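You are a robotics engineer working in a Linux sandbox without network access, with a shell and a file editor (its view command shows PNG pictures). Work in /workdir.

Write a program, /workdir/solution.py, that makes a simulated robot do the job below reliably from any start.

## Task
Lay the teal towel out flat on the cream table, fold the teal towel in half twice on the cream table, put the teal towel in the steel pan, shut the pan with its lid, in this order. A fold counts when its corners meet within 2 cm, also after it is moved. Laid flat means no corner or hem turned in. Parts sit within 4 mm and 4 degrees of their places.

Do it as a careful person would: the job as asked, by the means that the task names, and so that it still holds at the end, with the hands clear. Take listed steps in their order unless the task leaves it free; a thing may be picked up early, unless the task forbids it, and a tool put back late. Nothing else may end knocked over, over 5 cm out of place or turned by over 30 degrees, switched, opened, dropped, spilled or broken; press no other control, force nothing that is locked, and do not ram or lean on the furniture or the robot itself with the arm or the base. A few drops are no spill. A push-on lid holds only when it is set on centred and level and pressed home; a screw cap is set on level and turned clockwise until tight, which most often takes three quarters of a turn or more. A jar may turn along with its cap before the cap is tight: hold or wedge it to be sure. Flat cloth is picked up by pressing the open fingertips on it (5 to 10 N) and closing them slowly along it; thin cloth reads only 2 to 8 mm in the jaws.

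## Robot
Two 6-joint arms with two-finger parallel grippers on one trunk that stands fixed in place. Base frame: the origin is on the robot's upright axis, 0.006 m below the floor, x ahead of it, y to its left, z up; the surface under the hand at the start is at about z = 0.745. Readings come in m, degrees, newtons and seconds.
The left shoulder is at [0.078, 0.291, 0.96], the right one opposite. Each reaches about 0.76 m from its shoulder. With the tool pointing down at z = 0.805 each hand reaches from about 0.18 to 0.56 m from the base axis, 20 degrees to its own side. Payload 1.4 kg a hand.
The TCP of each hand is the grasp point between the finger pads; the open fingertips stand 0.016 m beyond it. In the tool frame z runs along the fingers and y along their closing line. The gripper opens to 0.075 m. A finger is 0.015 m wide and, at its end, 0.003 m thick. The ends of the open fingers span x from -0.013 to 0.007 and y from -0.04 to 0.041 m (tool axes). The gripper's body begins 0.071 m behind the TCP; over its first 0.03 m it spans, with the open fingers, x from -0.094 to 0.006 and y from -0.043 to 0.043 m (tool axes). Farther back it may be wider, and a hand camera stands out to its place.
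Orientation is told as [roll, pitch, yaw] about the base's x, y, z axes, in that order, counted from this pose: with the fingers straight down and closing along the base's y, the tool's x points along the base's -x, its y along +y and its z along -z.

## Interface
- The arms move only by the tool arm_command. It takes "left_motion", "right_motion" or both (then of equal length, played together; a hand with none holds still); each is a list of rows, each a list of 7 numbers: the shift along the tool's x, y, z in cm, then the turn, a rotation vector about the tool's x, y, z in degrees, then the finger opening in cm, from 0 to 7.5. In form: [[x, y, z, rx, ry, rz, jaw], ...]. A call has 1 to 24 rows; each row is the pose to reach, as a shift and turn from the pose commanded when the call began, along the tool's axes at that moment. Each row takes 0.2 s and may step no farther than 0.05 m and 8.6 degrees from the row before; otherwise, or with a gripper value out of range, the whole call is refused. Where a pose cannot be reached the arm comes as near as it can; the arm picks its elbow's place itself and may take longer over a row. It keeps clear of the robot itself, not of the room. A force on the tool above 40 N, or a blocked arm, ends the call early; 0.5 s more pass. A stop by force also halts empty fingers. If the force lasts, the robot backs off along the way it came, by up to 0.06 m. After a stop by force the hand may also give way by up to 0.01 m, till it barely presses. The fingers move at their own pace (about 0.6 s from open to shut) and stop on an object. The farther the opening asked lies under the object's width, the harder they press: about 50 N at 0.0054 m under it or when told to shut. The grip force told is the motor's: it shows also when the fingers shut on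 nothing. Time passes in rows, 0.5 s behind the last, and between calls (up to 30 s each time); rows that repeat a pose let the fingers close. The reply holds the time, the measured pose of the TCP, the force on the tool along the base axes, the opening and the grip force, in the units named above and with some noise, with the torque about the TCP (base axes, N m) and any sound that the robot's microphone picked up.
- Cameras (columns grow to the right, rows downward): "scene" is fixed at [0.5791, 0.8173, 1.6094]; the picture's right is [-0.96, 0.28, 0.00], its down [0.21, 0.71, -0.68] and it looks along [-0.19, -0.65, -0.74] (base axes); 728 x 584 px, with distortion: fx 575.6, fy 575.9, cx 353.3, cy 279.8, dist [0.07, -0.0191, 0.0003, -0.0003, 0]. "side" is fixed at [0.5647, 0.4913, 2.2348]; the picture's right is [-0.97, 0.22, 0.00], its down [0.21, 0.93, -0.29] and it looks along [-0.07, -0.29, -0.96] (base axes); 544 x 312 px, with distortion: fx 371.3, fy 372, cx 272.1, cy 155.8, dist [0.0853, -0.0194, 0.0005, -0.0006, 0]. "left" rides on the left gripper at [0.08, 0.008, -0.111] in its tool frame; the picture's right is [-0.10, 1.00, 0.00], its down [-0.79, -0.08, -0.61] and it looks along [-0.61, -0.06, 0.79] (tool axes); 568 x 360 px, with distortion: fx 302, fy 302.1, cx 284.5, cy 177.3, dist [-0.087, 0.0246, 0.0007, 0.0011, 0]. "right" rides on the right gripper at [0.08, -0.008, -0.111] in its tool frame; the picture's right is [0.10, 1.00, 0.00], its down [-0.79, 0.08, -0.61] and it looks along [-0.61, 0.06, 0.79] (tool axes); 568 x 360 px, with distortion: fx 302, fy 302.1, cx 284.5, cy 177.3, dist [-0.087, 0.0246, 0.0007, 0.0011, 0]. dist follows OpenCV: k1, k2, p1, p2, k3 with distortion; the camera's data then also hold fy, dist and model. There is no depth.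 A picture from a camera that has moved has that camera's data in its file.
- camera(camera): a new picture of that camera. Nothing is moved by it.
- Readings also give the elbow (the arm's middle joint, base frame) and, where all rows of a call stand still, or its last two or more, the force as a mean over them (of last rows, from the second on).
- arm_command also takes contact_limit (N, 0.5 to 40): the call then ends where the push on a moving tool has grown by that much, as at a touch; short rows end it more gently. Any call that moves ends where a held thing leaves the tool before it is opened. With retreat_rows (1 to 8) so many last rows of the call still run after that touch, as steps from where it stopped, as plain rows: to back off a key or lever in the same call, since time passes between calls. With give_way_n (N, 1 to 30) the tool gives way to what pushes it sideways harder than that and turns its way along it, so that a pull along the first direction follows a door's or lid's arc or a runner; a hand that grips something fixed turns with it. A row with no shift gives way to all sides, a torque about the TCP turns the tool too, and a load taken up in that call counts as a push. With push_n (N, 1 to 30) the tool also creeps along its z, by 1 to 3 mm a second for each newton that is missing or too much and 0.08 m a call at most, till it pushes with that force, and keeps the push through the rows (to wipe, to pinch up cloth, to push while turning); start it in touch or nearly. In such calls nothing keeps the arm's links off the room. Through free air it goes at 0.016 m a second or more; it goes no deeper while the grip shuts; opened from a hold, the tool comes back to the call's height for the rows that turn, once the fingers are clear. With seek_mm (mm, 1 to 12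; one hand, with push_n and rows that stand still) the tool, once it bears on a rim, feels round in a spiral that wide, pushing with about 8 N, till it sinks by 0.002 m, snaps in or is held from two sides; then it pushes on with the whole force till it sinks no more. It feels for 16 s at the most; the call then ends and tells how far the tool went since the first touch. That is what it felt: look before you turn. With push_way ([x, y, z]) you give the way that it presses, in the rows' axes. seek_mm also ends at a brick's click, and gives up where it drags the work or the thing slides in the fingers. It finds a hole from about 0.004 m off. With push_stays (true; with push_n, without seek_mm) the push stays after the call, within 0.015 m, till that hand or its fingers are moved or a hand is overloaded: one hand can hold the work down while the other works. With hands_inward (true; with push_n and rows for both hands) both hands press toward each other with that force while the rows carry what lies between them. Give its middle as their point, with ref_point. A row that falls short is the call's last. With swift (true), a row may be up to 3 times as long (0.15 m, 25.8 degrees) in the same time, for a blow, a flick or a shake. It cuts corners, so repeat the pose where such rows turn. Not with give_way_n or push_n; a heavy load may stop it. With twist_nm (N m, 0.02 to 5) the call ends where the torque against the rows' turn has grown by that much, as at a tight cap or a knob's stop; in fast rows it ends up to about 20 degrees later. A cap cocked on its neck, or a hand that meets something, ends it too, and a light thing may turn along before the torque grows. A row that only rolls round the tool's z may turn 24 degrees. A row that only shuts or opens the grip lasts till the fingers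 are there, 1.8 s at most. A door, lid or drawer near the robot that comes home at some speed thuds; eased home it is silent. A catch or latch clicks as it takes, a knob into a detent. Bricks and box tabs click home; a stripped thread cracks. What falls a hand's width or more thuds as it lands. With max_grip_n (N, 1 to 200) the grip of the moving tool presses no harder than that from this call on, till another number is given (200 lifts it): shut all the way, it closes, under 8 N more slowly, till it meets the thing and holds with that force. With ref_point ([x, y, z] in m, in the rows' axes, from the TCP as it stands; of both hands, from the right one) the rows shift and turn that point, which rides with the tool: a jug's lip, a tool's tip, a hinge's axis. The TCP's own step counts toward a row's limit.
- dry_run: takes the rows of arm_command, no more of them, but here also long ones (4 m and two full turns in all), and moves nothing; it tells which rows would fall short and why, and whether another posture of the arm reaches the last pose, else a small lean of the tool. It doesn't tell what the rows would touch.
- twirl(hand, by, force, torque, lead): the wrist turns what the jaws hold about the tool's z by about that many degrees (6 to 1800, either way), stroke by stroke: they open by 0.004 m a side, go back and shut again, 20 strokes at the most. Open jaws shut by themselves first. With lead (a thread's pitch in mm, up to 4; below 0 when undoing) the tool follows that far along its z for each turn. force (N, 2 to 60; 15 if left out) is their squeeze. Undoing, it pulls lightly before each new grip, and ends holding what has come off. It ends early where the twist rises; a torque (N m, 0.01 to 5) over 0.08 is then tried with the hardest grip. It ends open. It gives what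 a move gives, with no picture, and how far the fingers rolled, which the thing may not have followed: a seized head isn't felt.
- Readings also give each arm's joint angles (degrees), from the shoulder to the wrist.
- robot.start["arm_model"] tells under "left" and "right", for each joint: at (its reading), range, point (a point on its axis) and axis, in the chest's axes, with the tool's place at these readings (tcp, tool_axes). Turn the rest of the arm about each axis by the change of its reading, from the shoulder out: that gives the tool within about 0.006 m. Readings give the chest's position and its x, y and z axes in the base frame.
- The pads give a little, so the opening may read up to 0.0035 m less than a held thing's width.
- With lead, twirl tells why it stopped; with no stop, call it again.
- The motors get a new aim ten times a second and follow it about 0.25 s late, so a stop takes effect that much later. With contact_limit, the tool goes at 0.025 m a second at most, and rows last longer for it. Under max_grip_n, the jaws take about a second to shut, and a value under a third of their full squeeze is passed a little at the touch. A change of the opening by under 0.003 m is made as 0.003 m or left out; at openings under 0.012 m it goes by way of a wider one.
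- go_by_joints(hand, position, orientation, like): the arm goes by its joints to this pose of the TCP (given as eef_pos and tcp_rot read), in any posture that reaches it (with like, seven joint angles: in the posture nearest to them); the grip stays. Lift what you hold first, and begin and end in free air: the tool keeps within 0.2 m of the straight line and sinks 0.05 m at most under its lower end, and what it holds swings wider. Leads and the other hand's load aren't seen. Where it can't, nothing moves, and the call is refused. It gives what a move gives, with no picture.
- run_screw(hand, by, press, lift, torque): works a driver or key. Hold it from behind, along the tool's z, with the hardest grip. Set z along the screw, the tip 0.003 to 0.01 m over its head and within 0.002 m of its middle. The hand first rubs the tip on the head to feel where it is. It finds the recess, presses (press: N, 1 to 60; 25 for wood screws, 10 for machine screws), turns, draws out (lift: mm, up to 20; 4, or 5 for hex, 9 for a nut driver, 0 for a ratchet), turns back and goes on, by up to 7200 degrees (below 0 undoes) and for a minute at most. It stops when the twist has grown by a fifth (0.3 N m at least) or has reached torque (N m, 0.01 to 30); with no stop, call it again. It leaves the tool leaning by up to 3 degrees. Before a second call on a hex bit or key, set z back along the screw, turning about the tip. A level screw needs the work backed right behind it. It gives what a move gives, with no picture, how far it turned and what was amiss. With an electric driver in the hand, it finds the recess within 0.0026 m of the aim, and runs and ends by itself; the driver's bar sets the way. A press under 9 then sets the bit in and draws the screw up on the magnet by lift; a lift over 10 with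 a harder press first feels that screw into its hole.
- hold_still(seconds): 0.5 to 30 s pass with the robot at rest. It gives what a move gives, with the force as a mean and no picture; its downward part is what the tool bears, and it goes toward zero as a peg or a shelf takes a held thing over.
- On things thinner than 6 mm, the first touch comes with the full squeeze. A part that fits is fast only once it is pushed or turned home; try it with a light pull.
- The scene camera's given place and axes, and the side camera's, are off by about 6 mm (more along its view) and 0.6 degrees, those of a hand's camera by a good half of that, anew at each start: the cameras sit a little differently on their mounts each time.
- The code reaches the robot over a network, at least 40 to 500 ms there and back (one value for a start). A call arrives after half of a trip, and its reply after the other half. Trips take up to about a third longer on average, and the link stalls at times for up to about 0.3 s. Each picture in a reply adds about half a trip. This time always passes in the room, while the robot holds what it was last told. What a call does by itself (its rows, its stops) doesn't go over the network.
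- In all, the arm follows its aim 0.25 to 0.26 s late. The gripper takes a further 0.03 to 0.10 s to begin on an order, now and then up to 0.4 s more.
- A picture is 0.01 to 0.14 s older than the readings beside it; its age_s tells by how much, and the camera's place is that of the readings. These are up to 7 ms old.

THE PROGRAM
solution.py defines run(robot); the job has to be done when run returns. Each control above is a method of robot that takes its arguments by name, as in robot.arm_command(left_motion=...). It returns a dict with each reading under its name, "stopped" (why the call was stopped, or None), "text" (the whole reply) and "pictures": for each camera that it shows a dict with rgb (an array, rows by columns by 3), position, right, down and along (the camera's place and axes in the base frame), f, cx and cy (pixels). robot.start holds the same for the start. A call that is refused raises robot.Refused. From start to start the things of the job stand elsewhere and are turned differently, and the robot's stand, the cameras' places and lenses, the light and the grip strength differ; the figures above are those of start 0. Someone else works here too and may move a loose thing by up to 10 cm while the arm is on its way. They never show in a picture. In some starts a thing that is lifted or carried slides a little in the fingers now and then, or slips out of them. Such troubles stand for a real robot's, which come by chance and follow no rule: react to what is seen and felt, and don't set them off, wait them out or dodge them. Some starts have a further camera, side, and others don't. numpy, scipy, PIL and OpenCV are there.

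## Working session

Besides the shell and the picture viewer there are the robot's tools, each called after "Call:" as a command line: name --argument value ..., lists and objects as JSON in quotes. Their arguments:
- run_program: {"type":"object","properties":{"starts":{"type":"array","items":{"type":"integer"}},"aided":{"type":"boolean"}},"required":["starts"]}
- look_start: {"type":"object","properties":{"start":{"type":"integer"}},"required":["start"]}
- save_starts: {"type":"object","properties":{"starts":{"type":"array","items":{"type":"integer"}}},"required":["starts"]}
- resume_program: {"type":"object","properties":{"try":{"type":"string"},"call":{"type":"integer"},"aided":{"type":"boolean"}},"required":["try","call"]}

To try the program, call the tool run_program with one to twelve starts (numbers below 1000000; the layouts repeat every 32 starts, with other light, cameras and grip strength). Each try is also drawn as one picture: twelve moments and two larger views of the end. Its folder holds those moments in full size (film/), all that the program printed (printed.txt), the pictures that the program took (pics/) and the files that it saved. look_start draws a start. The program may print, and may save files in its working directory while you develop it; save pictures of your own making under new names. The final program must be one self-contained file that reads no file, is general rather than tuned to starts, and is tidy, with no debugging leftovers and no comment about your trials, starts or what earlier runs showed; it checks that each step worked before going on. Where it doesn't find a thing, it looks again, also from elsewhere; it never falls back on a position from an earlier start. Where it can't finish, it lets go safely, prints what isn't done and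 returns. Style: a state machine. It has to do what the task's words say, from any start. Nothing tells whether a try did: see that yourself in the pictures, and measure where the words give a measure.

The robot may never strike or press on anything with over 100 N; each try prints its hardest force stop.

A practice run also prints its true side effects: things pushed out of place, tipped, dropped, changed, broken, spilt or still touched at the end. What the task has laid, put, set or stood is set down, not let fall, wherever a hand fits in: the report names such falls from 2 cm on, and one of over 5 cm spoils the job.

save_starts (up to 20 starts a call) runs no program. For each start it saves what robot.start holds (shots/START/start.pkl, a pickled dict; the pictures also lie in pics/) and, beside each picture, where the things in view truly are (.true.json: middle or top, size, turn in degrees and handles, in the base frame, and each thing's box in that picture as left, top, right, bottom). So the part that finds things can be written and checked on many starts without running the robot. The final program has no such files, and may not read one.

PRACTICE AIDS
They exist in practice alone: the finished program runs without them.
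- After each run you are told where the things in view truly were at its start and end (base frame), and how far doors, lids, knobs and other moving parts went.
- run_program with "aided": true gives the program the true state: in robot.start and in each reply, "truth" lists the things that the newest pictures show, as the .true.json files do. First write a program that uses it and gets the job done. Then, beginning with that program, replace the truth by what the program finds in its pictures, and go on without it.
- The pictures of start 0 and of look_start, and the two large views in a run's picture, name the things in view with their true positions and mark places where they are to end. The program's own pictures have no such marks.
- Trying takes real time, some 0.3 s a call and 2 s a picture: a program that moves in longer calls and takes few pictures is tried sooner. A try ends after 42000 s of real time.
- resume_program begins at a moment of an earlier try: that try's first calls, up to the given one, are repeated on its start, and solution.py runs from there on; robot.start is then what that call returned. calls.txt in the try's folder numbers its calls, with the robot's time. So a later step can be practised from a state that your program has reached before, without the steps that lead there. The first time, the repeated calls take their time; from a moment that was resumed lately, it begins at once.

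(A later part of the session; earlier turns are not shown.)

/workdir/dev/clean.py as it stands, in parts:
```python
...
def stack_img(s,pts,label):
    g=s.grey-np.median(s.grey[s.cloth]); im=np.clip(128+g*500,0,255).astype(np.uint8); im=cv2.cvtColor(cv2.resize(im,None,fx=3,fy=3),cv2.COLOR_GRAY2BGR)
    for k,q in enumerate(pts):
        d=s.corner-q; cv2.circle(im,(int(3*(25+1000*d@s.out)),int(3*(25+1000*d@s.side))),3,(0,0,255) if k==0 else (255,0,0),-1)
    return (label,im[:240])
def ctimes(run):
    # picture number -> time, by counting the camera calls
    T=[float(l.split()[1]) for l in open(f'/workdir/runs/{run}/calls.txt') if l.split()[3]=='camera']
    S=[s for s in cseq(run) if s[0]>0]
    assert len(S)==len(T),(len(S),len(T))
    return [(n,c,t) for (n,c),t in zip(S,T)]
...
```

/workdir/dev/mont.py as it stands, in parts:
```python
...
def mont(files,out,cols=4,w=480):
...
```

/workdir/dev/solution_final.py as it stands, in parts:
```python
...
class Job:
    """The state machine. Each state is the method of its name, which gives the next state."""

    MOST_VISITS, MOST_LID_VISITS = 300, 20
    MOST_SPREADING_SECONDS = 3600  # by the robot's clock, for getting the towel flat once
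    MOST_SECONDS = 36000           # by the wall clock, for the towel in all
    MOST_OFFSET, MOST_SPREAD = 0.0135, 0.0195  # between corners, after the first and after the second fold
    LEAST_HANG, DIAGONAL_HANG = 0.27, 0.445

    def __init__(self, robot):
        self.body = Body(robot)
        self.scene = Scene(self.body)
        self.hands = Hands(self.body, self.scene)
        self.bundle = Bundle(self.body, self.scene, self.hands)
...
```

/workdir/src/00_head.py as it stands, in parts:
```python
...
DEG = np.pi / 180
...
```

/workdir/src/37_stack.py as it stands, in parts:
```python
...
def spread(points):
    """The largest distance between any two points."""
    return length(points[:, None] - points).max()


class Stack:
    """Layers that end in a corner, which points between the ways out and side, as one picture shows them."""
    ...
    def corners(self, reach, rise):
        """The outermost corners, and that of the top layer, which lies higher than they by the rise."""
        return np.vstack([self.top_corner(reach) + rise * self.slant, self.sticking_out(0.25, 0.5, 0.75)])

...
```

View /workdir/dev/t1.png

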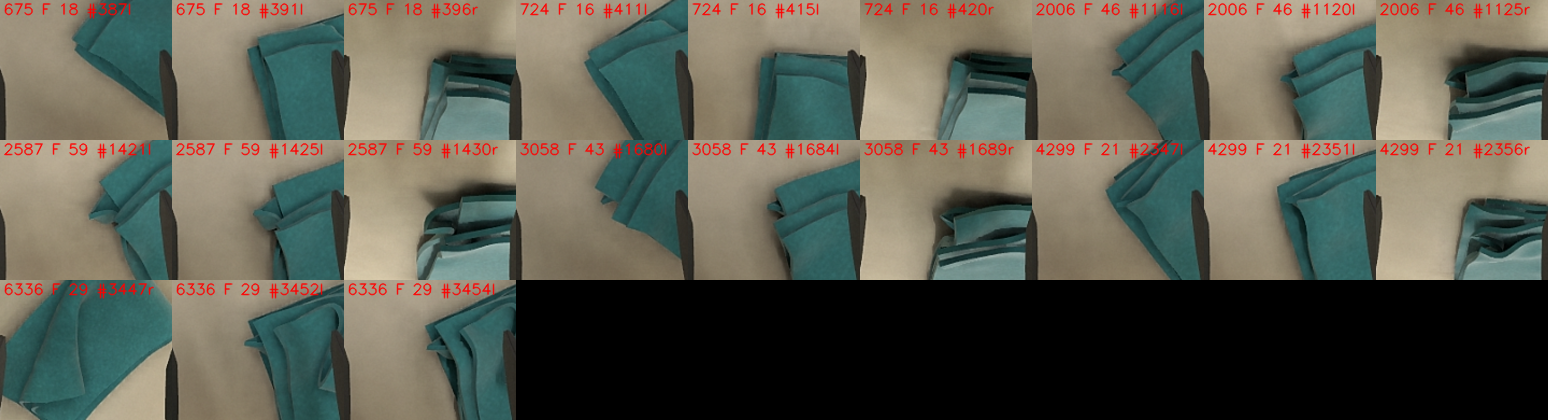

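View /workdir/dev/t.png

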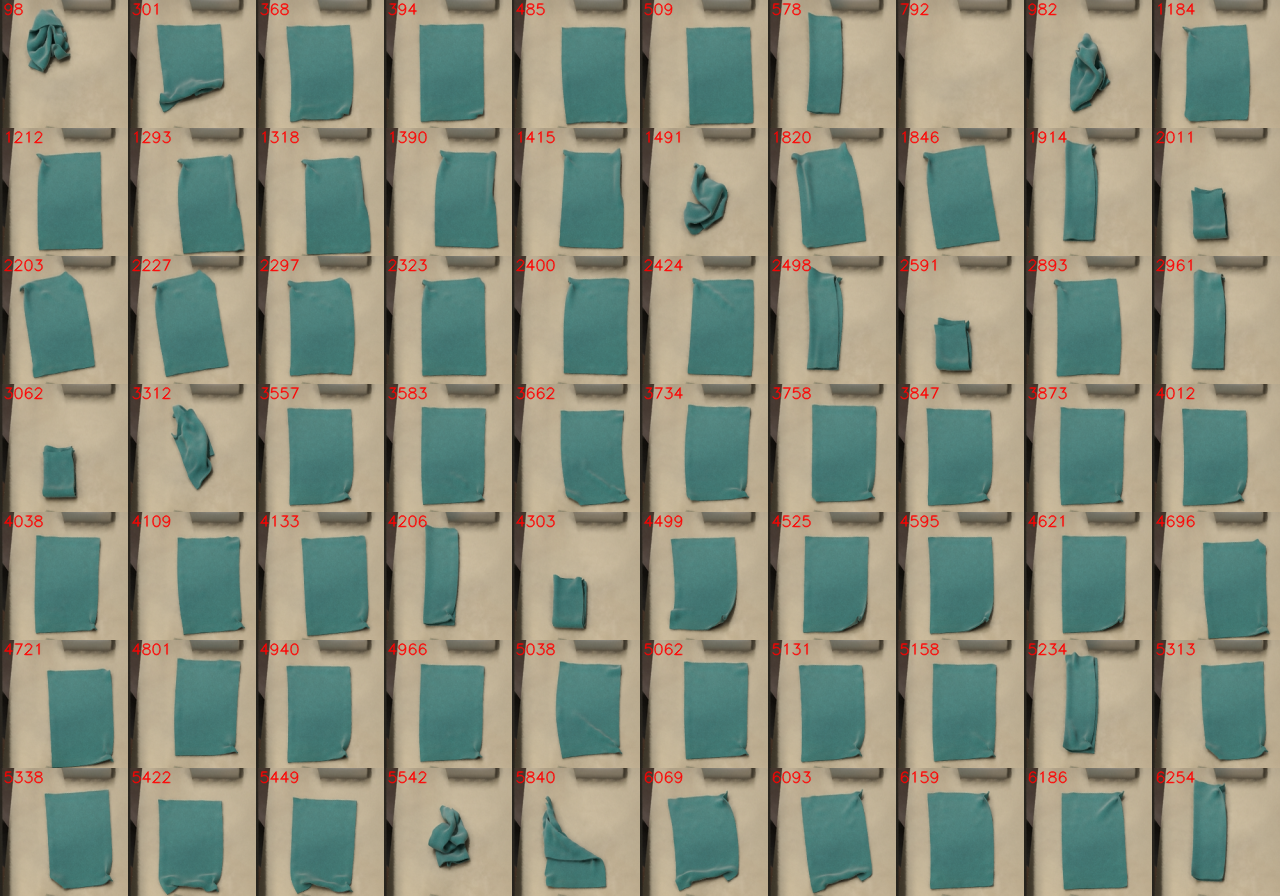

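View /workdir/dev/t2.png

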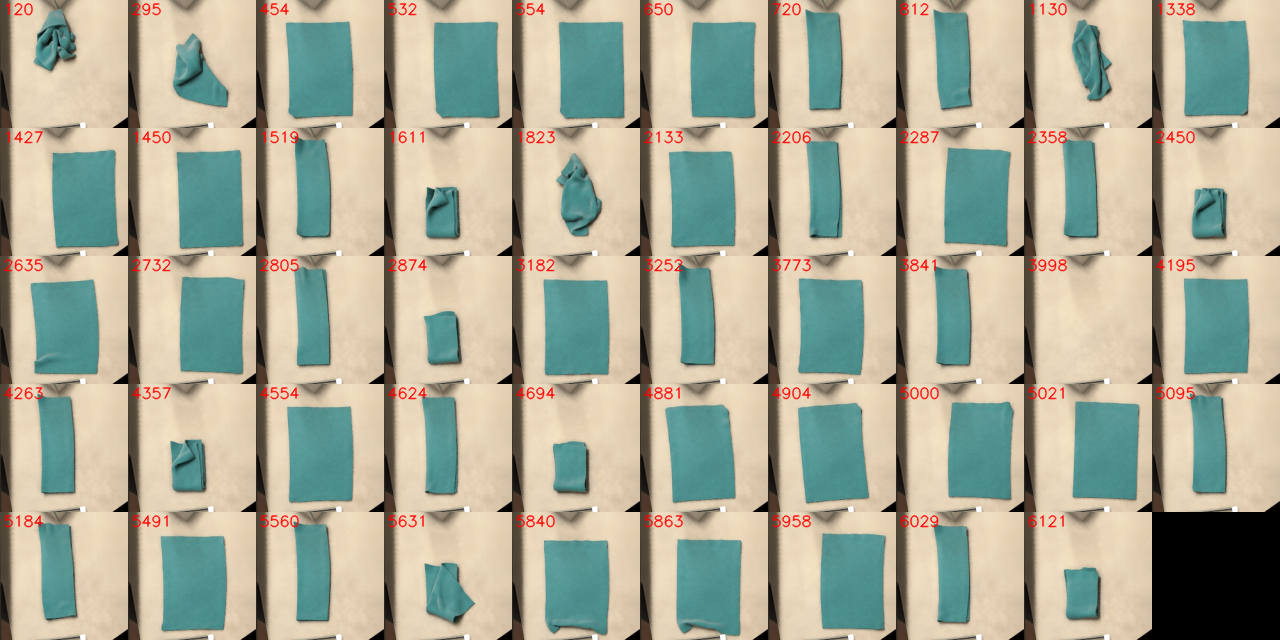

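```bash
cd /workdir; sed -n 1,150p src/70_cloth.py; cat > dev/t164.py <<'EOF'
exec(open('/workdir/dev/clean.py').read())
run='129_start2024';T=[x for x in ctimes(run) if 783<x[2]<1190 and x[1]!='scene'];print(len(T))
mont([(f'{t:.0f} {c[0]}',cv2.imread(f'runs/{run}/pics/{n:03d}_{c}.png')[0:260,110:460]) for n,c,t in T[:42]],'dev/t1.png',7,235)
D=pickle.load(open('dev/stE.pkl','rb'))
def mk(d): s=Stack.__new__(Stack);s.__dict__=d;return s
def steps(s):
    # tips of the outline that lie next to a dent
    c=max(cv2.findContours(s.cloth.astype(np.uint8),0,1)[0],key=len)
    P=c[:,0].astype(float);P=ndimage.gaussian_filter1d(P,1,axis=0,mode='wrap')
    a,b=P-np.roll(P,5,0),np.roll(P,-5,0)-P
    bend=-np.arctan2(a[:,0]*b[:,1]-a[:,1]*b[:,0],(a*b).sum(1))/DEG
    ok=(bend==ndimage.maximum_filter1d(bend,7,mode='wrap'))&(bend>40)&(P.max(1)<60)
    return s.grid[c[ok,0,1],c[ok,0,0]],bend[ok]
R=[]
for d in D:
    g=[]
    for s in map(mk,d['S']):
        q,b=steps(s);g.append(round(1000*spread(np.vstack([s.corners(.045,.01),q]))))
    if np.median(g)>np.median(d['g'])+1 or '2022' in d['name']:
        print(d['name'],d['pan'],d['true'],d['logged'],d['g'],g)
        for s in map(mk,d['S']): R.append(stack_img(s,[s.corners(.045,.01)[0],*steps(s)[0]],f"{d['name']} {d['true']}"))
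mont(R[-24:],'dev/t.png',6,230)
EOF
python3 dev/t164.py
```

```text
# ---------------------------------------------------------------- handling cloth

def finger_pose(point, axes, out, jaw):
    """The pose that has the tip of the finger on the side out at the point."""
    return tip_pose(point, axes).shifted(-axes[:, 1] * np.sign(axes[:2, 1] @ out) * (jaw / 2 + 0.003))


def firmness(pose):
    """The share of the usual force with which a hand presses down; a leaning one skids if it presses hard."""
    return float(np.interp(length(pose.axes[:2, 2]), (0.25, 0.53), (1, 0.45)))


@dataclass
class EndGrip:
    """A grip across an end (1 the left one, -1 the right one) of the doubled towel, near its open corner."""
    hand: str
    end: int
    lean: float

    TILT, FROM_CORNER = 28, 0.048
    HELD_FROM_CORNER = 0.043
    # How far beyond the edge the outer finger is, and the opening: a narrow one, so that no hump gets into it.
    BITE = np.vstack([np.linspace((0.01, 0.038), (-0.014, 0.035), 6), np.linspace((-0.016, 0.028), (-0.027, 0.0), 5)])

    def axes(self, out_angle, tilt):
        """For an end that points that way; tilt (degrees) points the fingers into the towel."""
        return tool_axes(out_angle - self.end * np.pi / 2, self.lean, -self.end * tilt * DEG)

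    def letting_go(self, corner, out, opening):
        """Where the fingertips have to open for the held corners to come down on that one, at the other end.

        The wider the fingers stand, the more cloth is between them.
        """
        return (corner + self.end * leftward(out) * self.HELD_FROM_CORNER
                + out * (9 * (min(opening, 0.005) - 0.004) - 0.02 * self.lean))

    def closing(self, edge, out, z):
        """The poses and openings through which the outer finger sweeps the table."""
        return [(finger_pose(at_height(edge + out * beyond, z), self.axes(bearing(out), self.TILT), out, jaw), jaw)
                for beyond, jaw in self.BITE]


class Hands:
    """Pinching, carrying and letting go of cloth."""

    PINCH_JAW, HOVER, SQUEEZE = 0.045, 0.09, 40
    FIRM, THICK = 0.0022, 0.0068  # openings: of a sure pinch, of a wad

    def __init__(self, body, scene):
        self.body, self.scene = body, scene
        self.corner_yaw = dict.fromkeys(HANDS, np.pi)  # each hand's yaw, from the way in which its corner points
        self.past_middle = dict.fromkeys(HANDS, 0.0028)  # how far beyond the middle of a short side each one pinches it

    def fits(self, hand, pose, jaw):
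        """Whether the hand can press on the table there; a nearly straight arm would skid."""
        return (all(self.body.reaches(hand, pose.shifted(UP * rise)) for rise in (-0.015, 0.04))
                and posture_for(hand, pose)[2] > 50 * DEG and self.scene.gap_to_things(pose, jaw) > 0.006)

    def grip_pose(self, hand, spot, yaw, strictness=1):
        """A pose with both fingertips on the spot, as near to that yaw, or else to its opposite, as can be."""
        point = at_height(spot, self.scene.floor(spot))
        options = itertools.product((0, 180), range(-90, 91, 15), range(-32, 41, 4))
        for flip, swerve, lean in sorted(options, key=lambda o: 0.1 * o[0] + strictness * abs(o[1]) + 2.5 * abs(o[2])):
            pose = tip_pose(point, tool_axes(yaw + (flip + swerve) * DEG, lean * DEG))
            if self.fits(hand, pose, self.PINCH_JAW) and all(
                    self.body.has_room(hand, pose.shifted(-back * pose.axes[:, 2])) for back in (0, self.HOVER)):
                return pose
        raise StepFailed("a part of the towel is out of reach")

    def gets_at(self, hand, spot):
        point, yaw = at_height(spot, self.scene.floor(spot)), bearing(spot - SHOULDER[hand][:2])
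        return any(self.fits(hand, tip_pose(point, tool_axes(yaw, lean * DEG)), self.PINCH_JAW)
                   for lean in range(-32, 41, 8))

    def hover(self, hand, grip, height=CLOTH, walls=True):
        """Bring the open hand over a grip and see the towel from there, with or without the pan's walls."""
        spot = grip.to_base(TIP)
        self.body.go_to(hand, grip.shifted(-self.HOVER * grip.axes[:, 2]), JAW_OPEN)
        picture = self.body.look(hand)
        return Outline([picture if walls else self.scene.without_walls(picture)],
                       spot[2] + height - CLOTH / 2, spot, 0.3)

    def press(self, hand, steps, forces, squeeze=SQUEEZE):
        """Press the open fingertips on the table, shut them through these steps of (pose, opening), and rise a little.

        The second force is for the shutting: more, so that they don't ride up.
        False if they stuck on the way, and were shut where they stood.
        """
        body, (grip, jaw) = self.body, steps[0]
        push = {"push_way": (-grip.axes[2]).tolist(), "max_grip_n": squeeze}
        body.go_to(hand, grip.shifted(UP * 0.04), jaw)
        body.sink(hand, grip, jaw, (0.025, 0.016, 0.008, 0.0))
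        body.play({hand: [(None, jaw)] * 4}, push_n=forces[0], **push)
        offset = body.aimed_pose(hand).p - grip.p
        push["push_n"] = forces[1]
        swept = body.play({hand: [(pose.shifted(offset), opening) for pose, opening in steps[1:]]}, **push)
        for _ in range(0 if swept else 2):
            if body.play({hand: [(None, body.opening(hand) / 2), (None, 0.0), (None, 0.0)]}, **push):
                break
        self.ease_off(hand, steps[-1][0].p[2] + 0.025)
        return swept

    def pinch(self, hand, grip):
        self.press(hand, [(grip, jaw) for jaw in np.linspace(self.PINCH_JAW, 0, 9)],
                   (8 * firmness(grip), 14 * firmness(grip)))
        return self.body.opening(hand) > self.FIRM

    def ease_off(self, hand, z, jaw=0.0):
        """Rise from a press, which has moved the aim down by an unknown way."""
        body = self.body
        goal = Pose(at_height(body.pose(hand).p, z), body.aimed_pose(hand).axes)
        body.aim[hand] = Pose(at_height(body.aim[hand].p, body.read_pose(hand).p[2] - 0.015), body.aim[hand].axes)
        for _ in range(3):
            body.move({hand: [(goal, jaw)]}, 0.4)
            if body.pose(hand).p[2] > z - 0.008:
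                break

    def carrying_pose(self, hand, point, yaw, tip_over):
        """As near to that yaw and tipping as the arm gets, and higher than the point if a thing is in the way."""
        radial = bearing(point - SHOULDER[hand])
        upright = tool_axes(radial + np.clip(wrap(yaw - radial), -100 * DEG, 100 * DEG))
        for rise in np.arange(0, 0.1, 0.01):
            try:
                pose = self.body.reaching_pose(hand, point + UP * rise, turn(tip_over) @ upright)
            except StepFailed:
                pose = self.body.reaching_pose(hand, point + [0.015, 0, rise], turn(tip_over / 2) @ upright)
            if self.scene.gap_to_things(pose, 0.05) > 0.008:
                break
        return pose

    def carry(self, ways, speed=0.7, yaws=None, tipping=None):
        """Take the fingertips through points, turning each hand to its yaw by the end.

        The hands are upright, unless tipping gives a rotation vector for each point.
        """
        body, paths = self.body, {}
        for hand, way in ways.items():
            points = refined(np.vstack([body.aimed_pose(hand).to_base(TIP), way]))
            tips = np.zeros_like(points) if tipping is None else refined(np.vstack([np.zeros(3), tipping]))
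            radial = bearing(points[[0, -1]] - SHOULDER[hand])
            ends = np.array([body.yaw(hand), body.yaw(hand) if yaws is None else yaws[hand]])
            turning = np.linspace(*(radial + wrap(ends - radial)), len(points) + 1)[1:]
            paths[hand] = [self.carrying_pose(hand, *step) for step in zip(points, turning, tips)]
        self.guide(paths, speed)

    def end_poses(self, grip, steps):
        """The poses for steps of (place, height, way in which the gripped end points, tilt in degrees)."""
        rows = refined(np.array([np.r_[xy, self.scene.table_z + height, angle, tilt]
32
124_2005:1217 True None 19 [20, 19, 19] [21, 21, 21]
124_2007:4620 True None 18 [17, 17, 18] [18, 19, 19]
125_2017:371 True 14.4 16 [9, 9, 12] [11, 10, 12]
129_2022:287 False None 20 [14, 18, 15] [15, 19, 16]
129_2022:567 False None 14 [17, 14, 15] [18, 14, 15]
129_2022:590 False None 14 [14, 14, 14] [15, 15, 14]
129_2022:633 True 24 16 [16, 22, 16] [16, 23, 18]
129_2025:631 True 36 8 [4, 2, 3] [45, 45, 44]
129_2026:557 False None 21 [20, 19, 21] [22, 20, 22]
129_2026:1788 False None 15 [12, 13, 13] [19, 18, 13]
129_2026:1810 False None 16 [12, 14, 13] [19, 19, 20]
129_2026:1894 True 10 11 [13, 6, 6] [21, 6, 35]
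129_2028:975 False None 18 [20, 18, 18] [21, 21, 21]
129_2030:414 True None 21 [21, 20, 19] [22, 22, 20]
129_2030:2162 False None 8 [4, 5, 3] [6, 6, 4]
```

View /workdir/dev/t1.png

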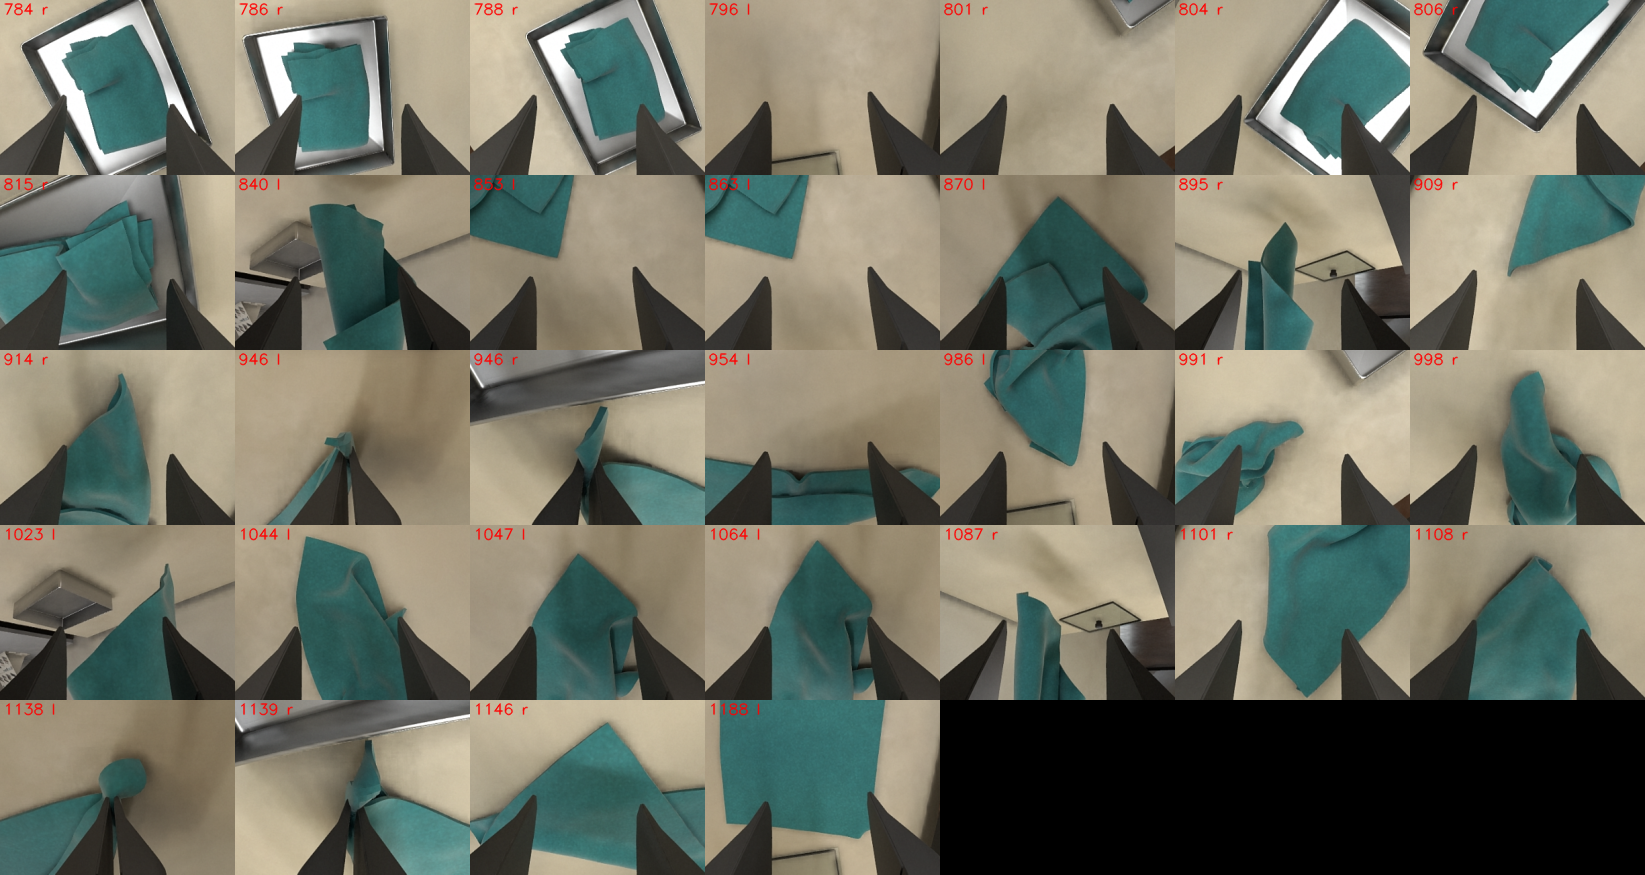

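View /workdir/dev/t.png

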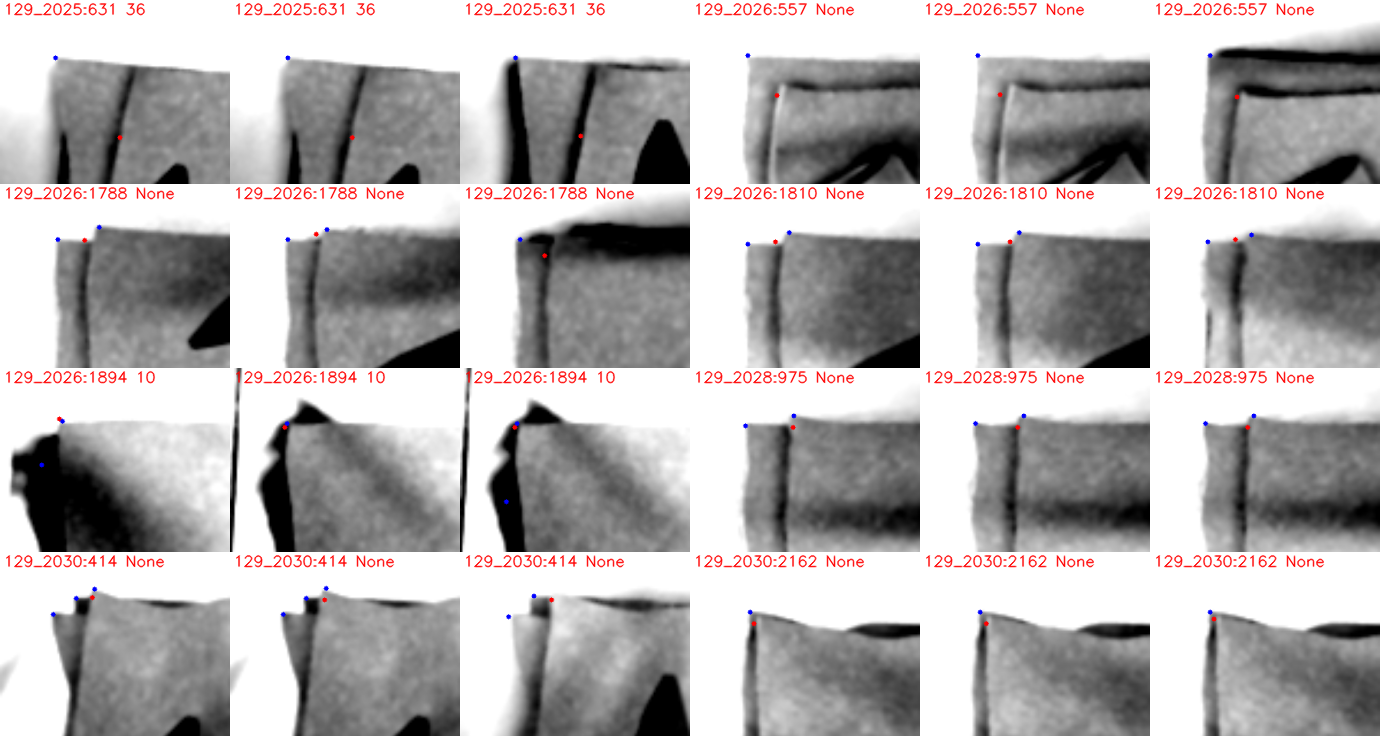

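```bash
cd /workdir; sed 's/MOST_SECONDS = 36000 /MOST_SECONDS = 13500 /' dev/solution_final.py > solution.py; diff dev/solution_final.py solution.py; python3 -m py_compile solution.py && cp solution.py dev/solution_132.py
```

```text
2263c2263
<     MOST_SECONDS = 36000           # by the wall clock, for the towel in all
---
>     MOST_SECONDS = 13500           # by the wall clock, for the towel in all
```

Call:
run_program --starts '[2032,2033,2034,2035,2036,2037,2038,2039,2040,2041,2042,2043]'

```text
start 2032: the program ran to its end; ended at 1542 s after 721 calls; force stops 1, the hardest at 40 N; side effects: none; picture: runs/132_start2032/film.png
truly, at the start (base frame, m): teal towel middle [0.424, -0.038, 0.76], its own corners [[0.522, -0.009, 0.741], [0.395, -0.115, 0.739], [0.477, -0.102, 0.756], [0.356, 0.097, 0.739]], 25% lying open; cream table top [0.504, -0.022, 0.736], turned -89.0 degrees; steel pan top [0.384, -0.343, 0.74], turned 87.0 degrees; steel pan middle [0.384, -0.343, 0.766], turned 87.0 degrees; clear pan lid middle [0.496, 0.428, 0.756], turned -89.0 degrees
truly, at the end (base frame, m): teal towel middle [0.38, -0.345, 0.752], its own corners [[0.284, -0.421, 0.764], [0.279, -0.417, 0.743], [0.28, -0.425, 0.748], [0.271, -0.422, 0.751]], 26% lying open; cream table top [0.504, -0.022, 0.736], turned -89.0 degrees; steel pan top [0.382, -0.35, 0.74], turned 89.0 degrees; steel pan middle [0.382, -0.35, 0.766], turned 89.0 degrees; clear pan lid middle [0.38, -0.349, 0.808], turned -91.0 degrees
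1204 s, CHECK_FOLD: the corners lie within 15 mm
1259 s, CHECK_FOLD: the corners lie within 15 mm
1342 s, CHECK_PAN: the corners lie within 17 mm

start 2033: the program ran to its end; ended at 2290 s after 1159 calls; force stops 0; side effects: none; picture: runs/132_start2033/film.png
truly, at the start (base frame, m): teal towel middle [0.336, -0.296, 0.755], its own corners [[0.433, -0.341, 0.738], [0.284, -0.346, 0.743], [0.339, -0.367, 0.77], [0.369, -0.147, 0.736]], 26% lying open; steel pan top [0.043, -0.555, 0.737], turned -88.0 degrees; steel pan middle [0.043, -0.555, 0.763], turned -88.0 degrees; clear pan lid middle [0.659, -0.158, 0.753], turned -60.0 degrees
truly, at the end (base frame, m): teal towel middle [0.032, -0.564, 0.748], its own corners [[0.152, -0.621, 0.754], [0.151, -0.618, 0.748], [0.146, -0.617, 0.741], [0.137, -0.622, 0.758]], 26% lying open; cream table top [0.335, -0.346, 0.733], turned -144.0 degrees; steel pan top [0.03, -0.569, 0.737], turned -87.0 degrees; steel pan middle [0.03, -0.569, 0.763], turned -87.0 degrees; clear pan lid middle [0.028, -0.57, 0.805], turned -87.0 degrees
555 s, CHECK_FOLD: the corners lie within 23 mm
1145 s, CHECK_FOLD: the corners lie within 21 mm
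1525 s, CHECK_FOLD: the corners lie within 16 mm
1608 s, CHECK_PAN: the corners lie within 29 mm
1998 s, CHECK_FOLD: the corners lie within 18 mm
2082 s, CHECK_PAN: the corners lie within 15 mm

start 2034: the program ran to its end; ended at 828 s after 441 calls; force stops 0; side effects: none; picture: runs/132_start2034/film.png
truly, at the start (base frame, m): teal towel middle [0.374, -0.101, 0.762], its own corners [[0.48, -0.064, 0.746], [0.379, -0.18, 0.752], [0.397, -0.125, 0.8], [0.293, 0.019, 0.743]], 27% lying open; cream table top [0.498, -0.192, 0.74], turned -102.0 degrees; steel pan top [0.407, -0.546, 0.744], turned -73.0 degrees; steel pan middle [0.407, -0.546, 0.77], turned -73.0 degrees; clear pan lid middle [0.463, 0.158, 0.76], turned 169.0 degrees
truly, at the end (base frame, m): teal towel middle [0.41, -0.547, 0.757], its own corners [[0.532, -0.569, 0.751], [0.535, -0.579, 0.755], [0.528, -0.574, 0.766], [0.528, -0.583, 0.747]], 26% lying open; cream table top [0.498, -0.192, 0.74], turned -102.0 degrees; steel pan top [0.406, -0.547, 0.744], turned -73.0 degrees; steel pan middle [0.406, -0.547, 0.77], turned -73.0 degrees; clear pan lid middle [0.405, -0.548, 0.812], turned -73.0 degrees
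458 s, CHECK_FOLD: the corners lie within 14 mm
506 s, STOW: the fingers didn't get hold of all layers
540 s, CHECK_FOLD: the corners lie within 10 mm
617 s, CHECK_PAN: the corners lie within 13 mm
686 s, SHUT_PAN: something slipped out of the fingers

start 2035: the program ran to its end; ended at 2156 s after 1198 calls; force stops 0; side effects: none; picture: runs/132_start2035/film.png
truly, at the start (base frame, m): teal towel middle [0.554, 0.051, 0.768], its own corners [[0.626, 0.132, 0.752], [0.586, -0.028, 0.748], [0.608, 0.03, 0.795], [0.424, 0.121, 0.749]], 26% lying open; cream table top [0.609, 0.058, 0.746], turned -92.0 degrees; steel pan top [0.54, -0.322, 0.75], turned -108.0 degrees; steel pan middle [0.54, -0.322, 0.776], turned -108.0 degrees; clear pan lid middle [0.523, 0.428, 0.766], turned -3.0 degrees
truly, at the end (base frame, m): teal towel middle [0.535, -0.311, 0.762], its own corners [[0.652, -0.272, 0.753], [0.65, -0.284, 0.771], [0.666, -0.283, 0.767], [0.655, -0.278, 0.759]], 26% lying open; cream table top [0.609, 0.058, 0.746], turned -92.0 degrees; steel pan top [0.527, -0.32, 0.75], turned -107.0 degrees; steel pan middle [0.527, -0.32, 0.776], turned -107.0 degrees; clear pan lid middle [0.527, -0.319, 0.818], turned -107.0 degrees
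440 s, CHECK_FOLD: the corners lie within 20 mm
1010 s, CHECK_FOLD: the corners lie within 12 mm
1059 s, CHECK_FOLD: the corners lie within 10 mm
1136 s, CHECK_PAN: the corners lie within 22 mm
1876 s, CHECK_FOLD: the corners lie within 10 mm
1924 s, CHECK_FOLD: the corners lie within 11 mm
1999 s, CHECK_PAN: the corners lie within 17 mm

start 2036: the program ran to its end; ended at 4621 s after 2495 calls; force stops 0; side effects: none; picture: runs/132_start2036/film.png
truly, at the start (base frame, m): teal towel middle [0.373, 0.063, 0.76], its own corners [[0.44, 0.149, 0.743], [0.406, -0.012, 0.741], [0.422, 0.055, 0.796], [0.24, 0.125, 0.741]], 26% lying open; cream table top [0.477, 0.082, 0.738], turned -76.0 degrees; steel pan top [0.566, -0.218, 0.742], turned -179.0 degrees; steel pan middle [0.566, -0.218, 0.768], turned -179.0 degrees; clear pan lid middle [0.321, 0.413, 0.758], turned 166.0 degrees
truly, at the end (base frame, m): teal towel middle [0.587, -0.225, 0.753], its own corners [[0.671, -0.314, 0.763], [0.673, -0.319, 0.745], [0.673, -0.321, 0.752], [0.672, -0.327, 0.758]], 26% lying open; cream table top [0.477, 0.082, 0.738], turned -76.0 degrees; steel pan top [0.576, -0.218, 0.742], turned -179.0 degrees; steel pan middle [0.576, -0.218, 0.768], turned -179.0 degrees; clear pan lid middle [0.575, -0.217, 0.81], turned 1.0 degrees
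145 s, TAKE_TAIL: something slipped out of the fingers
593 s, CHECK_FOLD: the corners lie within 17 mm
642 s, CHECK_FOLD: the corners lie within 15 mm
689 s, STOW: the fingers didn't get hold of all layers
730 s, CHECK_FOLD: the corners lie within 17 mm
803 s, CHECK_PAN: the towel has come unfolded
1480 s, CHECK_FOLD: the corners lie within 14 mm
1530 s, CHECK_FOLD: the corners lie within 16 mm
1596 s, CHECK_PAN: the towel has come unfolded
2285 s, LAY_OUT: something slipped out of the fingers
2630 s, TAKE_FLAP: the towel isn't where it was expected
3708 s, CHECK_FOLD: the corners lie within 17 mm
3759 s, CHECK_FOLD: the corners lie within 12 mm
3804 s, STOW: the fingers didn't get hold of all layers
3846 s, CHECK_FOLD: the corners lie within 18 mm
3909 s, CHECK_PAN: the towel has come unfolded
4340 s, CHECK_FOLD: the corners lie within 14 mm
4390 s, CHECK_FOLD: the corners lie within 9 mm
4459 s, CHECK_PAN: the corners lie within 13 mm

start 2037: the program ran to its end; ended at 2702 s after 1605 calls; force stops 0; side effects: none; picture: runs/132_start2037/film.png
truly, at the start (base frame, m): teal towel middle [0.375, -0.33, 0.755], its own corners [[0.482, -0.347, 0.739], [0.324, -0.393, 0.736], [0.391, -0.377, 0.792], [0.366, -0.183, 0.736]], 26% lying open; cream table top [0.44, -0.412, 0.733], turned -138.0 degrees; steel pan top [0.119, -0.654, 0.737], turned 73.0 degrees; steel pan middle [0.119, -0.654, 0.763], turned 73.0 degrees; clear pan lid middle [0.648, -0.107, 0.753], turned 59.0 degrees
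truly, at the end (base frame, m): teal towel middle [0.117, -0.672, 0.753], its own corners [[0.205, -0.755, 0.756], [0.2, -0.764, 0.742], [0.193, -0.752, 0.746], [0.206, -0.759, 0.75]], 26% lying open; cream table top [0.44, -0.412, 0.733], turned -138.0 degrees; steel pan top [0.12, -0.655, 0.737], turned 73.0 degrees; steel pan middle [0.12, -0.655, 0.763], turned 73.0 degrees; clear pan lid middle [0.12, -0.656, 0.805], turned -107.0 degrees
73 s, CLEAR_SITE: something slipped out of the fingers
952 s, FOLD_AGAIN: the fingers didn't get hold of both layers
974 s, FOLD_AGAIN: the towel lies out of reach for the second fold
1229 s, FOLD_AGAIN: the fingers didn't get hold of both layers
1305 s, FOLD_AGAIN: the fingers didn't get hold of both layers
1474 s, LAY_OUT: something slipped out of the fingers
1925 s, TAKE_TAIL: a part of the towel is out of reach
2390 s, CHECK_FOLD: the corners lie within 17 mm
2431 s, STOW: the fingers didn't get hold of all layers
2464 s, CHECK_FOLD: the corners lie within 13 mm
2541 s, CHECK_PAN: the corners lie within 13 mm

start 2038: the program ran to its end; ended at 1695 s after 928 calls; force stops 0; side effects: none; picture: runs/132_start2038/film.png
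truly, at the start (base frame, m): teal towel middle [0.332, -0.06, 0.767], its own corners [[0.388, 0.03, 0.749], [0.371, -0.134, 0.748], [0.386, -0.074, 0.802], [0.193, -0.003, 0.748]], 27% lying open; cream table top [0.482, -0.046, 0.745], turned -84.0 degrees; steel pan top [0.504, -0.379, 0.749], turned 149.0 degrees; steel pan middle [0.504, -0.379, 0.775], turned 149.0 degrees; clear pan lid middle [0.51, 0.258, 0.765], turned 95.0 degrees
truly, at the end (base frame, m): teal towel middle [0.519, -0.389, 0.762], its own corners [[0.504, -0.514, 0.754], [0.513, -0.513, 0.774], [0.504, -0.523, 0.768], [0.513, -0.513, 0.758]], 26% lying open; cream table top [0.482, -0.046, 0.745], turned -84.0 degrees; steel pan top [0.505, -0.383, 0.749], turned 149.0 degrees; steel pan middle [0.505, -0.383, 0.775], turned 149.0 degrees; clear pan lid middle [0.505, -0.385, 0.817], turned -31.0 degrees
84 s, CLEAR_SITE: the fingers missed the lid's knob
542 s, CHECK_FOLD: the corners lie within 15 mm
583 s, CHECK_FOLD: the corners lie within 15 mm
648 s, CHECK_PAN: the towel has come unfolded
1191 s, CHECK_FOLD: the corners lie within 14 mm
1244 s, CHECK_FOLD: the corners lie within 12 mm
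1315 s, CHECK_PAN: the corners lie within 16 mm
1496 s, SHUT_PAN: the lid didn't sink into the pan

start 2039: the program ran to its end; ended at 2336 s after 1122 calls; force stops 2, the hardest at 40 N; side effects: none; picture: runs/132_start2039/film.png
truly, at the start (base frame, m): teal towel middle [0.41, -0.005, 0.753], its own corners [[0.475, 0.078, 0.735], [0.44, -0.084, 0.734], [0.466, -0.022, 0.784], [0.276, 0.062, 0.734]], 26% lying open; cream table top [0.573, -0.051, 0.732], turned -90.0 degrees; steel pan top [0.47, -0.417, 0.735], turned -87.0 degrees; steel pan middle [0.47, -0.417, 0.761], turned -87.0 degrees; clear pan lid middle [0.56, 0.362, 0.751], turned 90.0 degrees
truly, at the end (base frame, m): teal towel middle [0.461, -0.425, 0.748], its own corners [[0.358, -0.512, 0.748], [0.361, -0.506, 0.743], [0.368, -0.507, 0.738], [0.367, -0.506, 0.759]], 26% lying open; cream table top [0.573, -0.051, 0.732], turned -90.0 degrees; steel pan top [0.464, -0.426, 0.735], turned -85.0 degrees; steel pan middle [0.464, -0.426, 0.761], turned -85.0 degrees; clear pan lid middle [0.464, -0.425, 0.803], turned 95.0 degrees
95 s, CLEAR_SITE: the fingers missed the lid's knob
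706 s, CHECK_FOLD: the corners lie within 16 mm
753 s, STOW: the fingers didn't get hold of all layers
797 s, CHECK_FOLD: the corners lie within 22 mm
1212 s, CHECK_FOLD: the corners lie within 16 mm
1261 s, STOW: the fingers didn't get hold of all layers
1306 s, CHECK_FOLD: the corners lie within 16 mm
1391 s, CHECK_PAN: the corners lie within 44 mm
1983 s, CHECK_FOLD: the corners lie within 13 mm
2037 s, CHECK_FOLD: the corners lie within 13 mm
2119 s, CHECK_PAN: the corners lie within 15 mm

start 2040: the program ran to its end; ended at 3530 s after 2038 calls; force stops 1, the hardest at 40 N; side effects: none; picture: runs/132_start2040/film.png
truly, at the start (base frame, m): teal towel middle [0.437, -0.075, 0.77], its own corners [[0.529, -0.014, 0.756], [0.459, -0.146, 0.762], [0.478, -0.098, 0.792], [0.329, 0.025, 0.752]], 27% lying open; cream table top [0.542, -0.101, 0.749], turned -96.0 degrees; steel pan top [0.54, -0.413, 0.753], turned 85.0 degrees; steel pan middle [0.54, -0.413, 0.779], turned 85.0 degrees; clear pan lid middle [0.543, 0.237, 0.769], turned 129.0 degrees
truly, at the end (base frame, m): teal towel middle [0.539, -0.409, 0.765], its own corners [[0.419, -0.472, 0.768], [0.429, -0.474, 0.759], [0.436, -0.479, 0.756], [0.432, -0.475, 0.774]], 25% lying open; cream table top [0.542, -0.101, 0.749], turned -96.0 degrees; steel pan top [0.54, -0.416, 0.753], turned 84.0 degrees; steel pan middle [0.54, -0.416, 0.779], turned 84.0 degrees; clear pan lid middle [0.54, -0.415, 0.821], turned 84.0 degrees
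201 s, TAKE_TAIL: something slipped out of the fingers
584 s, CHECK_FOLD: the corners lie within 19 mm
648 s, CHECK_PAN: the corners lie within 28 mm
1009 s, CHECK_FOLD: the corners lie within 19 mm
1044 s, CHECK_FOLD: the corners lie within 20 mm
1504 s, CHECK_FOLD: the corners lie within 24 mm
1850 s, CHECK_FOLD: the corners lie within 24 mm
2202 s, CHECK_FOLD: the corners lie within 18 mm
2242 s, STOW: the fingers didn't get hold of all layers
2285 s, CHECK_FOLD: the corners lie within 12 mm
2348 s, CHECK_PAN: the towel has come unfolded
2383 s, GRAB: the towel isn't where it was expected
3198 s, CHECK_FOLD: the corners lie within 16 mm
3233 s, CHECK_FOLD: the corners lie within 14 mm
3269 s, STOW: the fingers didn't get hold of all layers
3297 s, CHECK_FOLD: the corners lie within 12 mm
3364 s, CHECK_PAN: the corners lie within 17 mm

start 2041: the program ran to its end; ended at 5345 s after 3002 calls; force stops 1, the hardest at 40 N; side effects: none; picture: runs/132_start2041/film.png
truly, at the start (base frame, m): teal towel middle [0.34, 0.313, 0.765], its own corners [[0.427, 0.368, 0.746], [0.335, 0.225, 0.744], [0.412, 0.258, 0.759], [0.233, 0.418, 0.744]], 25% lying open; cream table top [0.473, 0.337, 0.741], turned -76.0 degrees; steel pan top [0.468, -0.051, 0.745], turned -113.0 degrees; steel pan middle [0.468, -0.051, 0.771], turned -113.0 degrees; clear pan lid middle [0.347, 0.722, 0.761], turned -178.0 degrees
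truly, at the end (base frame, m): teal towel middle [0.374, 0.3, 0.76], its own corners [[0.396, 0.086, 0.747], [0.327, 0.345, 0.744], [0.411, 0.509, 0.745], [0.293, 0.273, 0.744]], 32% lying open; cream table top [0.473, 0.337, 0.741], turned -76.0 degrees; steel pan top [0.572, -0.159, 0.745], turned -115.0 degrees; steel pan middle [0.572, -0.159, 0.771], turned -115.0 degrees; clear pan lid middle [0.155, 0.783, 0.761], turned 106.0 degrees
35 s, CALIBRATE: the cameras don't agree
544 s, UNFOLD: the lower layer came along
1260 s, CHECK_FOLD: the corners lie within 13 mm
1833 s, CHECK_FOLD: the corners lie within 15 mm
1877 s, CHECK_FOLD: the corners lie within 14 mm
1950 s, CHECK_PAN: the towel has come unfolded
2303 s, CHECK_FOLD: the corners lie within 10 mm
2351 s, CHECK_FOLD: the corners lie within 11 mm
2421 s, CHECK_PAN: the towel has come unfolded
2775 s, STRETCH: the hands don't get hold of opposite corners
3907 s, CHECK_FOLD: the corners lie within 14 mm
3952 s, CHECK_FOLD: the corners lie within 14 mm
3993 s, STOW: the fingers didn't get hold of all layers
4029 s, CHECK_FOLD: the corners lie within 12 mm
4105 s, CHECK_PAN: the towel has come unfolded
4436 s, CHECK_FOLD: the corners lie within 13 mm
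5215 s, STRETCH: the hands don't get hold of opposite corners
Not done: lay the towel out flat and fold it; fold it again; put it in the pan; shut the pan

start 2042: the program ran to its end; ended at 964 s after 464 calls; force stops 0; side effects: none; picture: runs/132_start2042/film.png
truly, at the start (base frame, m): teal towel middle [0.337, -0.04, 0.763], its own corners [[0.388, 0.052, 0.745], [0.377, -0.111, 0.743], [0.404, -0.047, 0.791], [0.191, 0.005, 0.744]], 26% lying open; cream table top [0.477, -0.071, 0.741], turned -89.0 degrees; steel pan top [0.452, -0.489, 0.745], turned 124.0 degrees; steel pan middle [0.452, -0.489, 0.771], turned 124.0 degrees; clear pan lid middle [0.479, 0.395, 0.761], turned -90.0 degrees
truly, at the end (base frame, m): teal towel middle [0.448, -0.492, 0.759], its own corners [[0.574, -0.488, 0.752], [0.581, -0.491, 0.761], [0.568, -0.495, 0.764], [0.567, -0.483, 0.748]], 25% lying open; cream table top [0.477, -0.071, 0.741], turned -89.0 degrees; steel pan top [0.45, -0.49, 0.745], turned 123.0 degrees; steel pan middle [0.45, -0.49, 0.771], turned 123.0 degrees; clear pan lid middle [0.449, -0.492, 0.813], turned -57.0 degrees
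562 s, CHECK_FOLD: the corners lie within 17 mm
614 s, STOW: the fingers didn't get hold of all layers
655 s, CHECK_FOLD: the corners lie within 14 mm
737 s, CHECK_PAN: the corners lie within 14 mm
764 s, FETCH_LID: the fingers missed the lid's knob

start 2043: the program ran to its end; ended at 3708 s after 2021 calls; force stops 0; side effects: none; picture: runs/132_start2043/film.png
truly, at the start (base frame, m): teal towel middle [0.54, 0.102, 0.755], its own corners [[0.628, 0.17, 0.74], [0.554, 0.024, 0.737], [0.562, 0.088, 0.8], [0.425, 0.194, 0.737]], 29% lying open; cream table top [0.622, 0.024, 0.734], turned -99.0 degrees; steel pan top [0.422, -0.379, 0.738], turned 180.0 degrees; steel pan middle [0.422, -0.379, 0.764], turned 180.0 degrees; clear pan lid middle [0.605, 0.461, 0.754], turned 82.0 degrees
truly, at the end (base frame, m): teal towel middle [0.423, -0.389, 0.753], its own corners [[0.48, -0.499, 0.758], [0.476, -0.497, 0.741], [0.482, -0.494, 0.745], [0.495, -0.497, 0.746]], 25% lying open; cream table top [0.622, 0.024, 0.734], turned -99.0 degrees; steel pan top [0.422, -0.381, 0.738], turned 180.0 degrees; steel pan middle [0.422, -0.381, 0.764], turned 180.0 degrees; clear pan lid middle [0.429, -0.12, 0.791], turned 40.0 degrees
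488 s, CHECK_FOLD: the corners lie within 16 mm
537 s, CHECK_FOLD: the corners lie within 14 mm
606 s, CHECK_PAN: the towel has come unfolded
986 s, CHECK_FOLD: the corners lie within 14 mm
1029 s, CHECK_FOLD: the corners lie within 13 mm
1072 s, STOW: the fingers didn't get hold of all layers
1109 s, CHECK_FOLD: the corners lie within 11 mm
1178 s, CHECK_PAN: the towel has come unfolded
1401 s, TAKE_FLAP: the towel isn't where it was expected
1738 s, CHECK_FOLD: the corners lie within 15 mm
1781 s, CHECK_FOLD: the corners lie within 13 mm
1855 s, CHECK_PAN: the corners lie within 37 mm
2300 s, CHECK_FOLD: the corners lie within 14 mm
2344 s, CHECK_FOLD: the corners lie within 10 mm
2406 s, CHECK_PAN: the towel has come unfolded
2802 s, CHECK_FOLD: the corners lie within 14 mm
2846 s, CHECK_FOLD: the corners lie within 13 mm
2917 s, CHECK_PAN: the corners lie within 16 mm
2980 s, SHUT_PAN: something slipped out of the fingers
3022 s, SHUT_PAN: something slipped out of the fingers
3098 s, FETCH_LID: the lid wasn't found
3150 s, FREE_LID: the fingers missed the lid's knob
3247 s, SHUT_PAN: the lid wasn't found
3299 s, FREE_LID: the fingers missed the lid's knob
3369 s, SHUT_PAN: the fingers missed the lid's knob
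3419 s, SHUT_PAN: the lid has been moved
3491 s, SHUT_PAN: the fingers missed the lid's knob
3584 s, SHUT_PAN: the lid wasn't found
3636 s, FREE_LID: the fingers missed the lid's knob
3685 s, FREE_LID: the fingers missed the lid's knob
Not done: shut the pan
```

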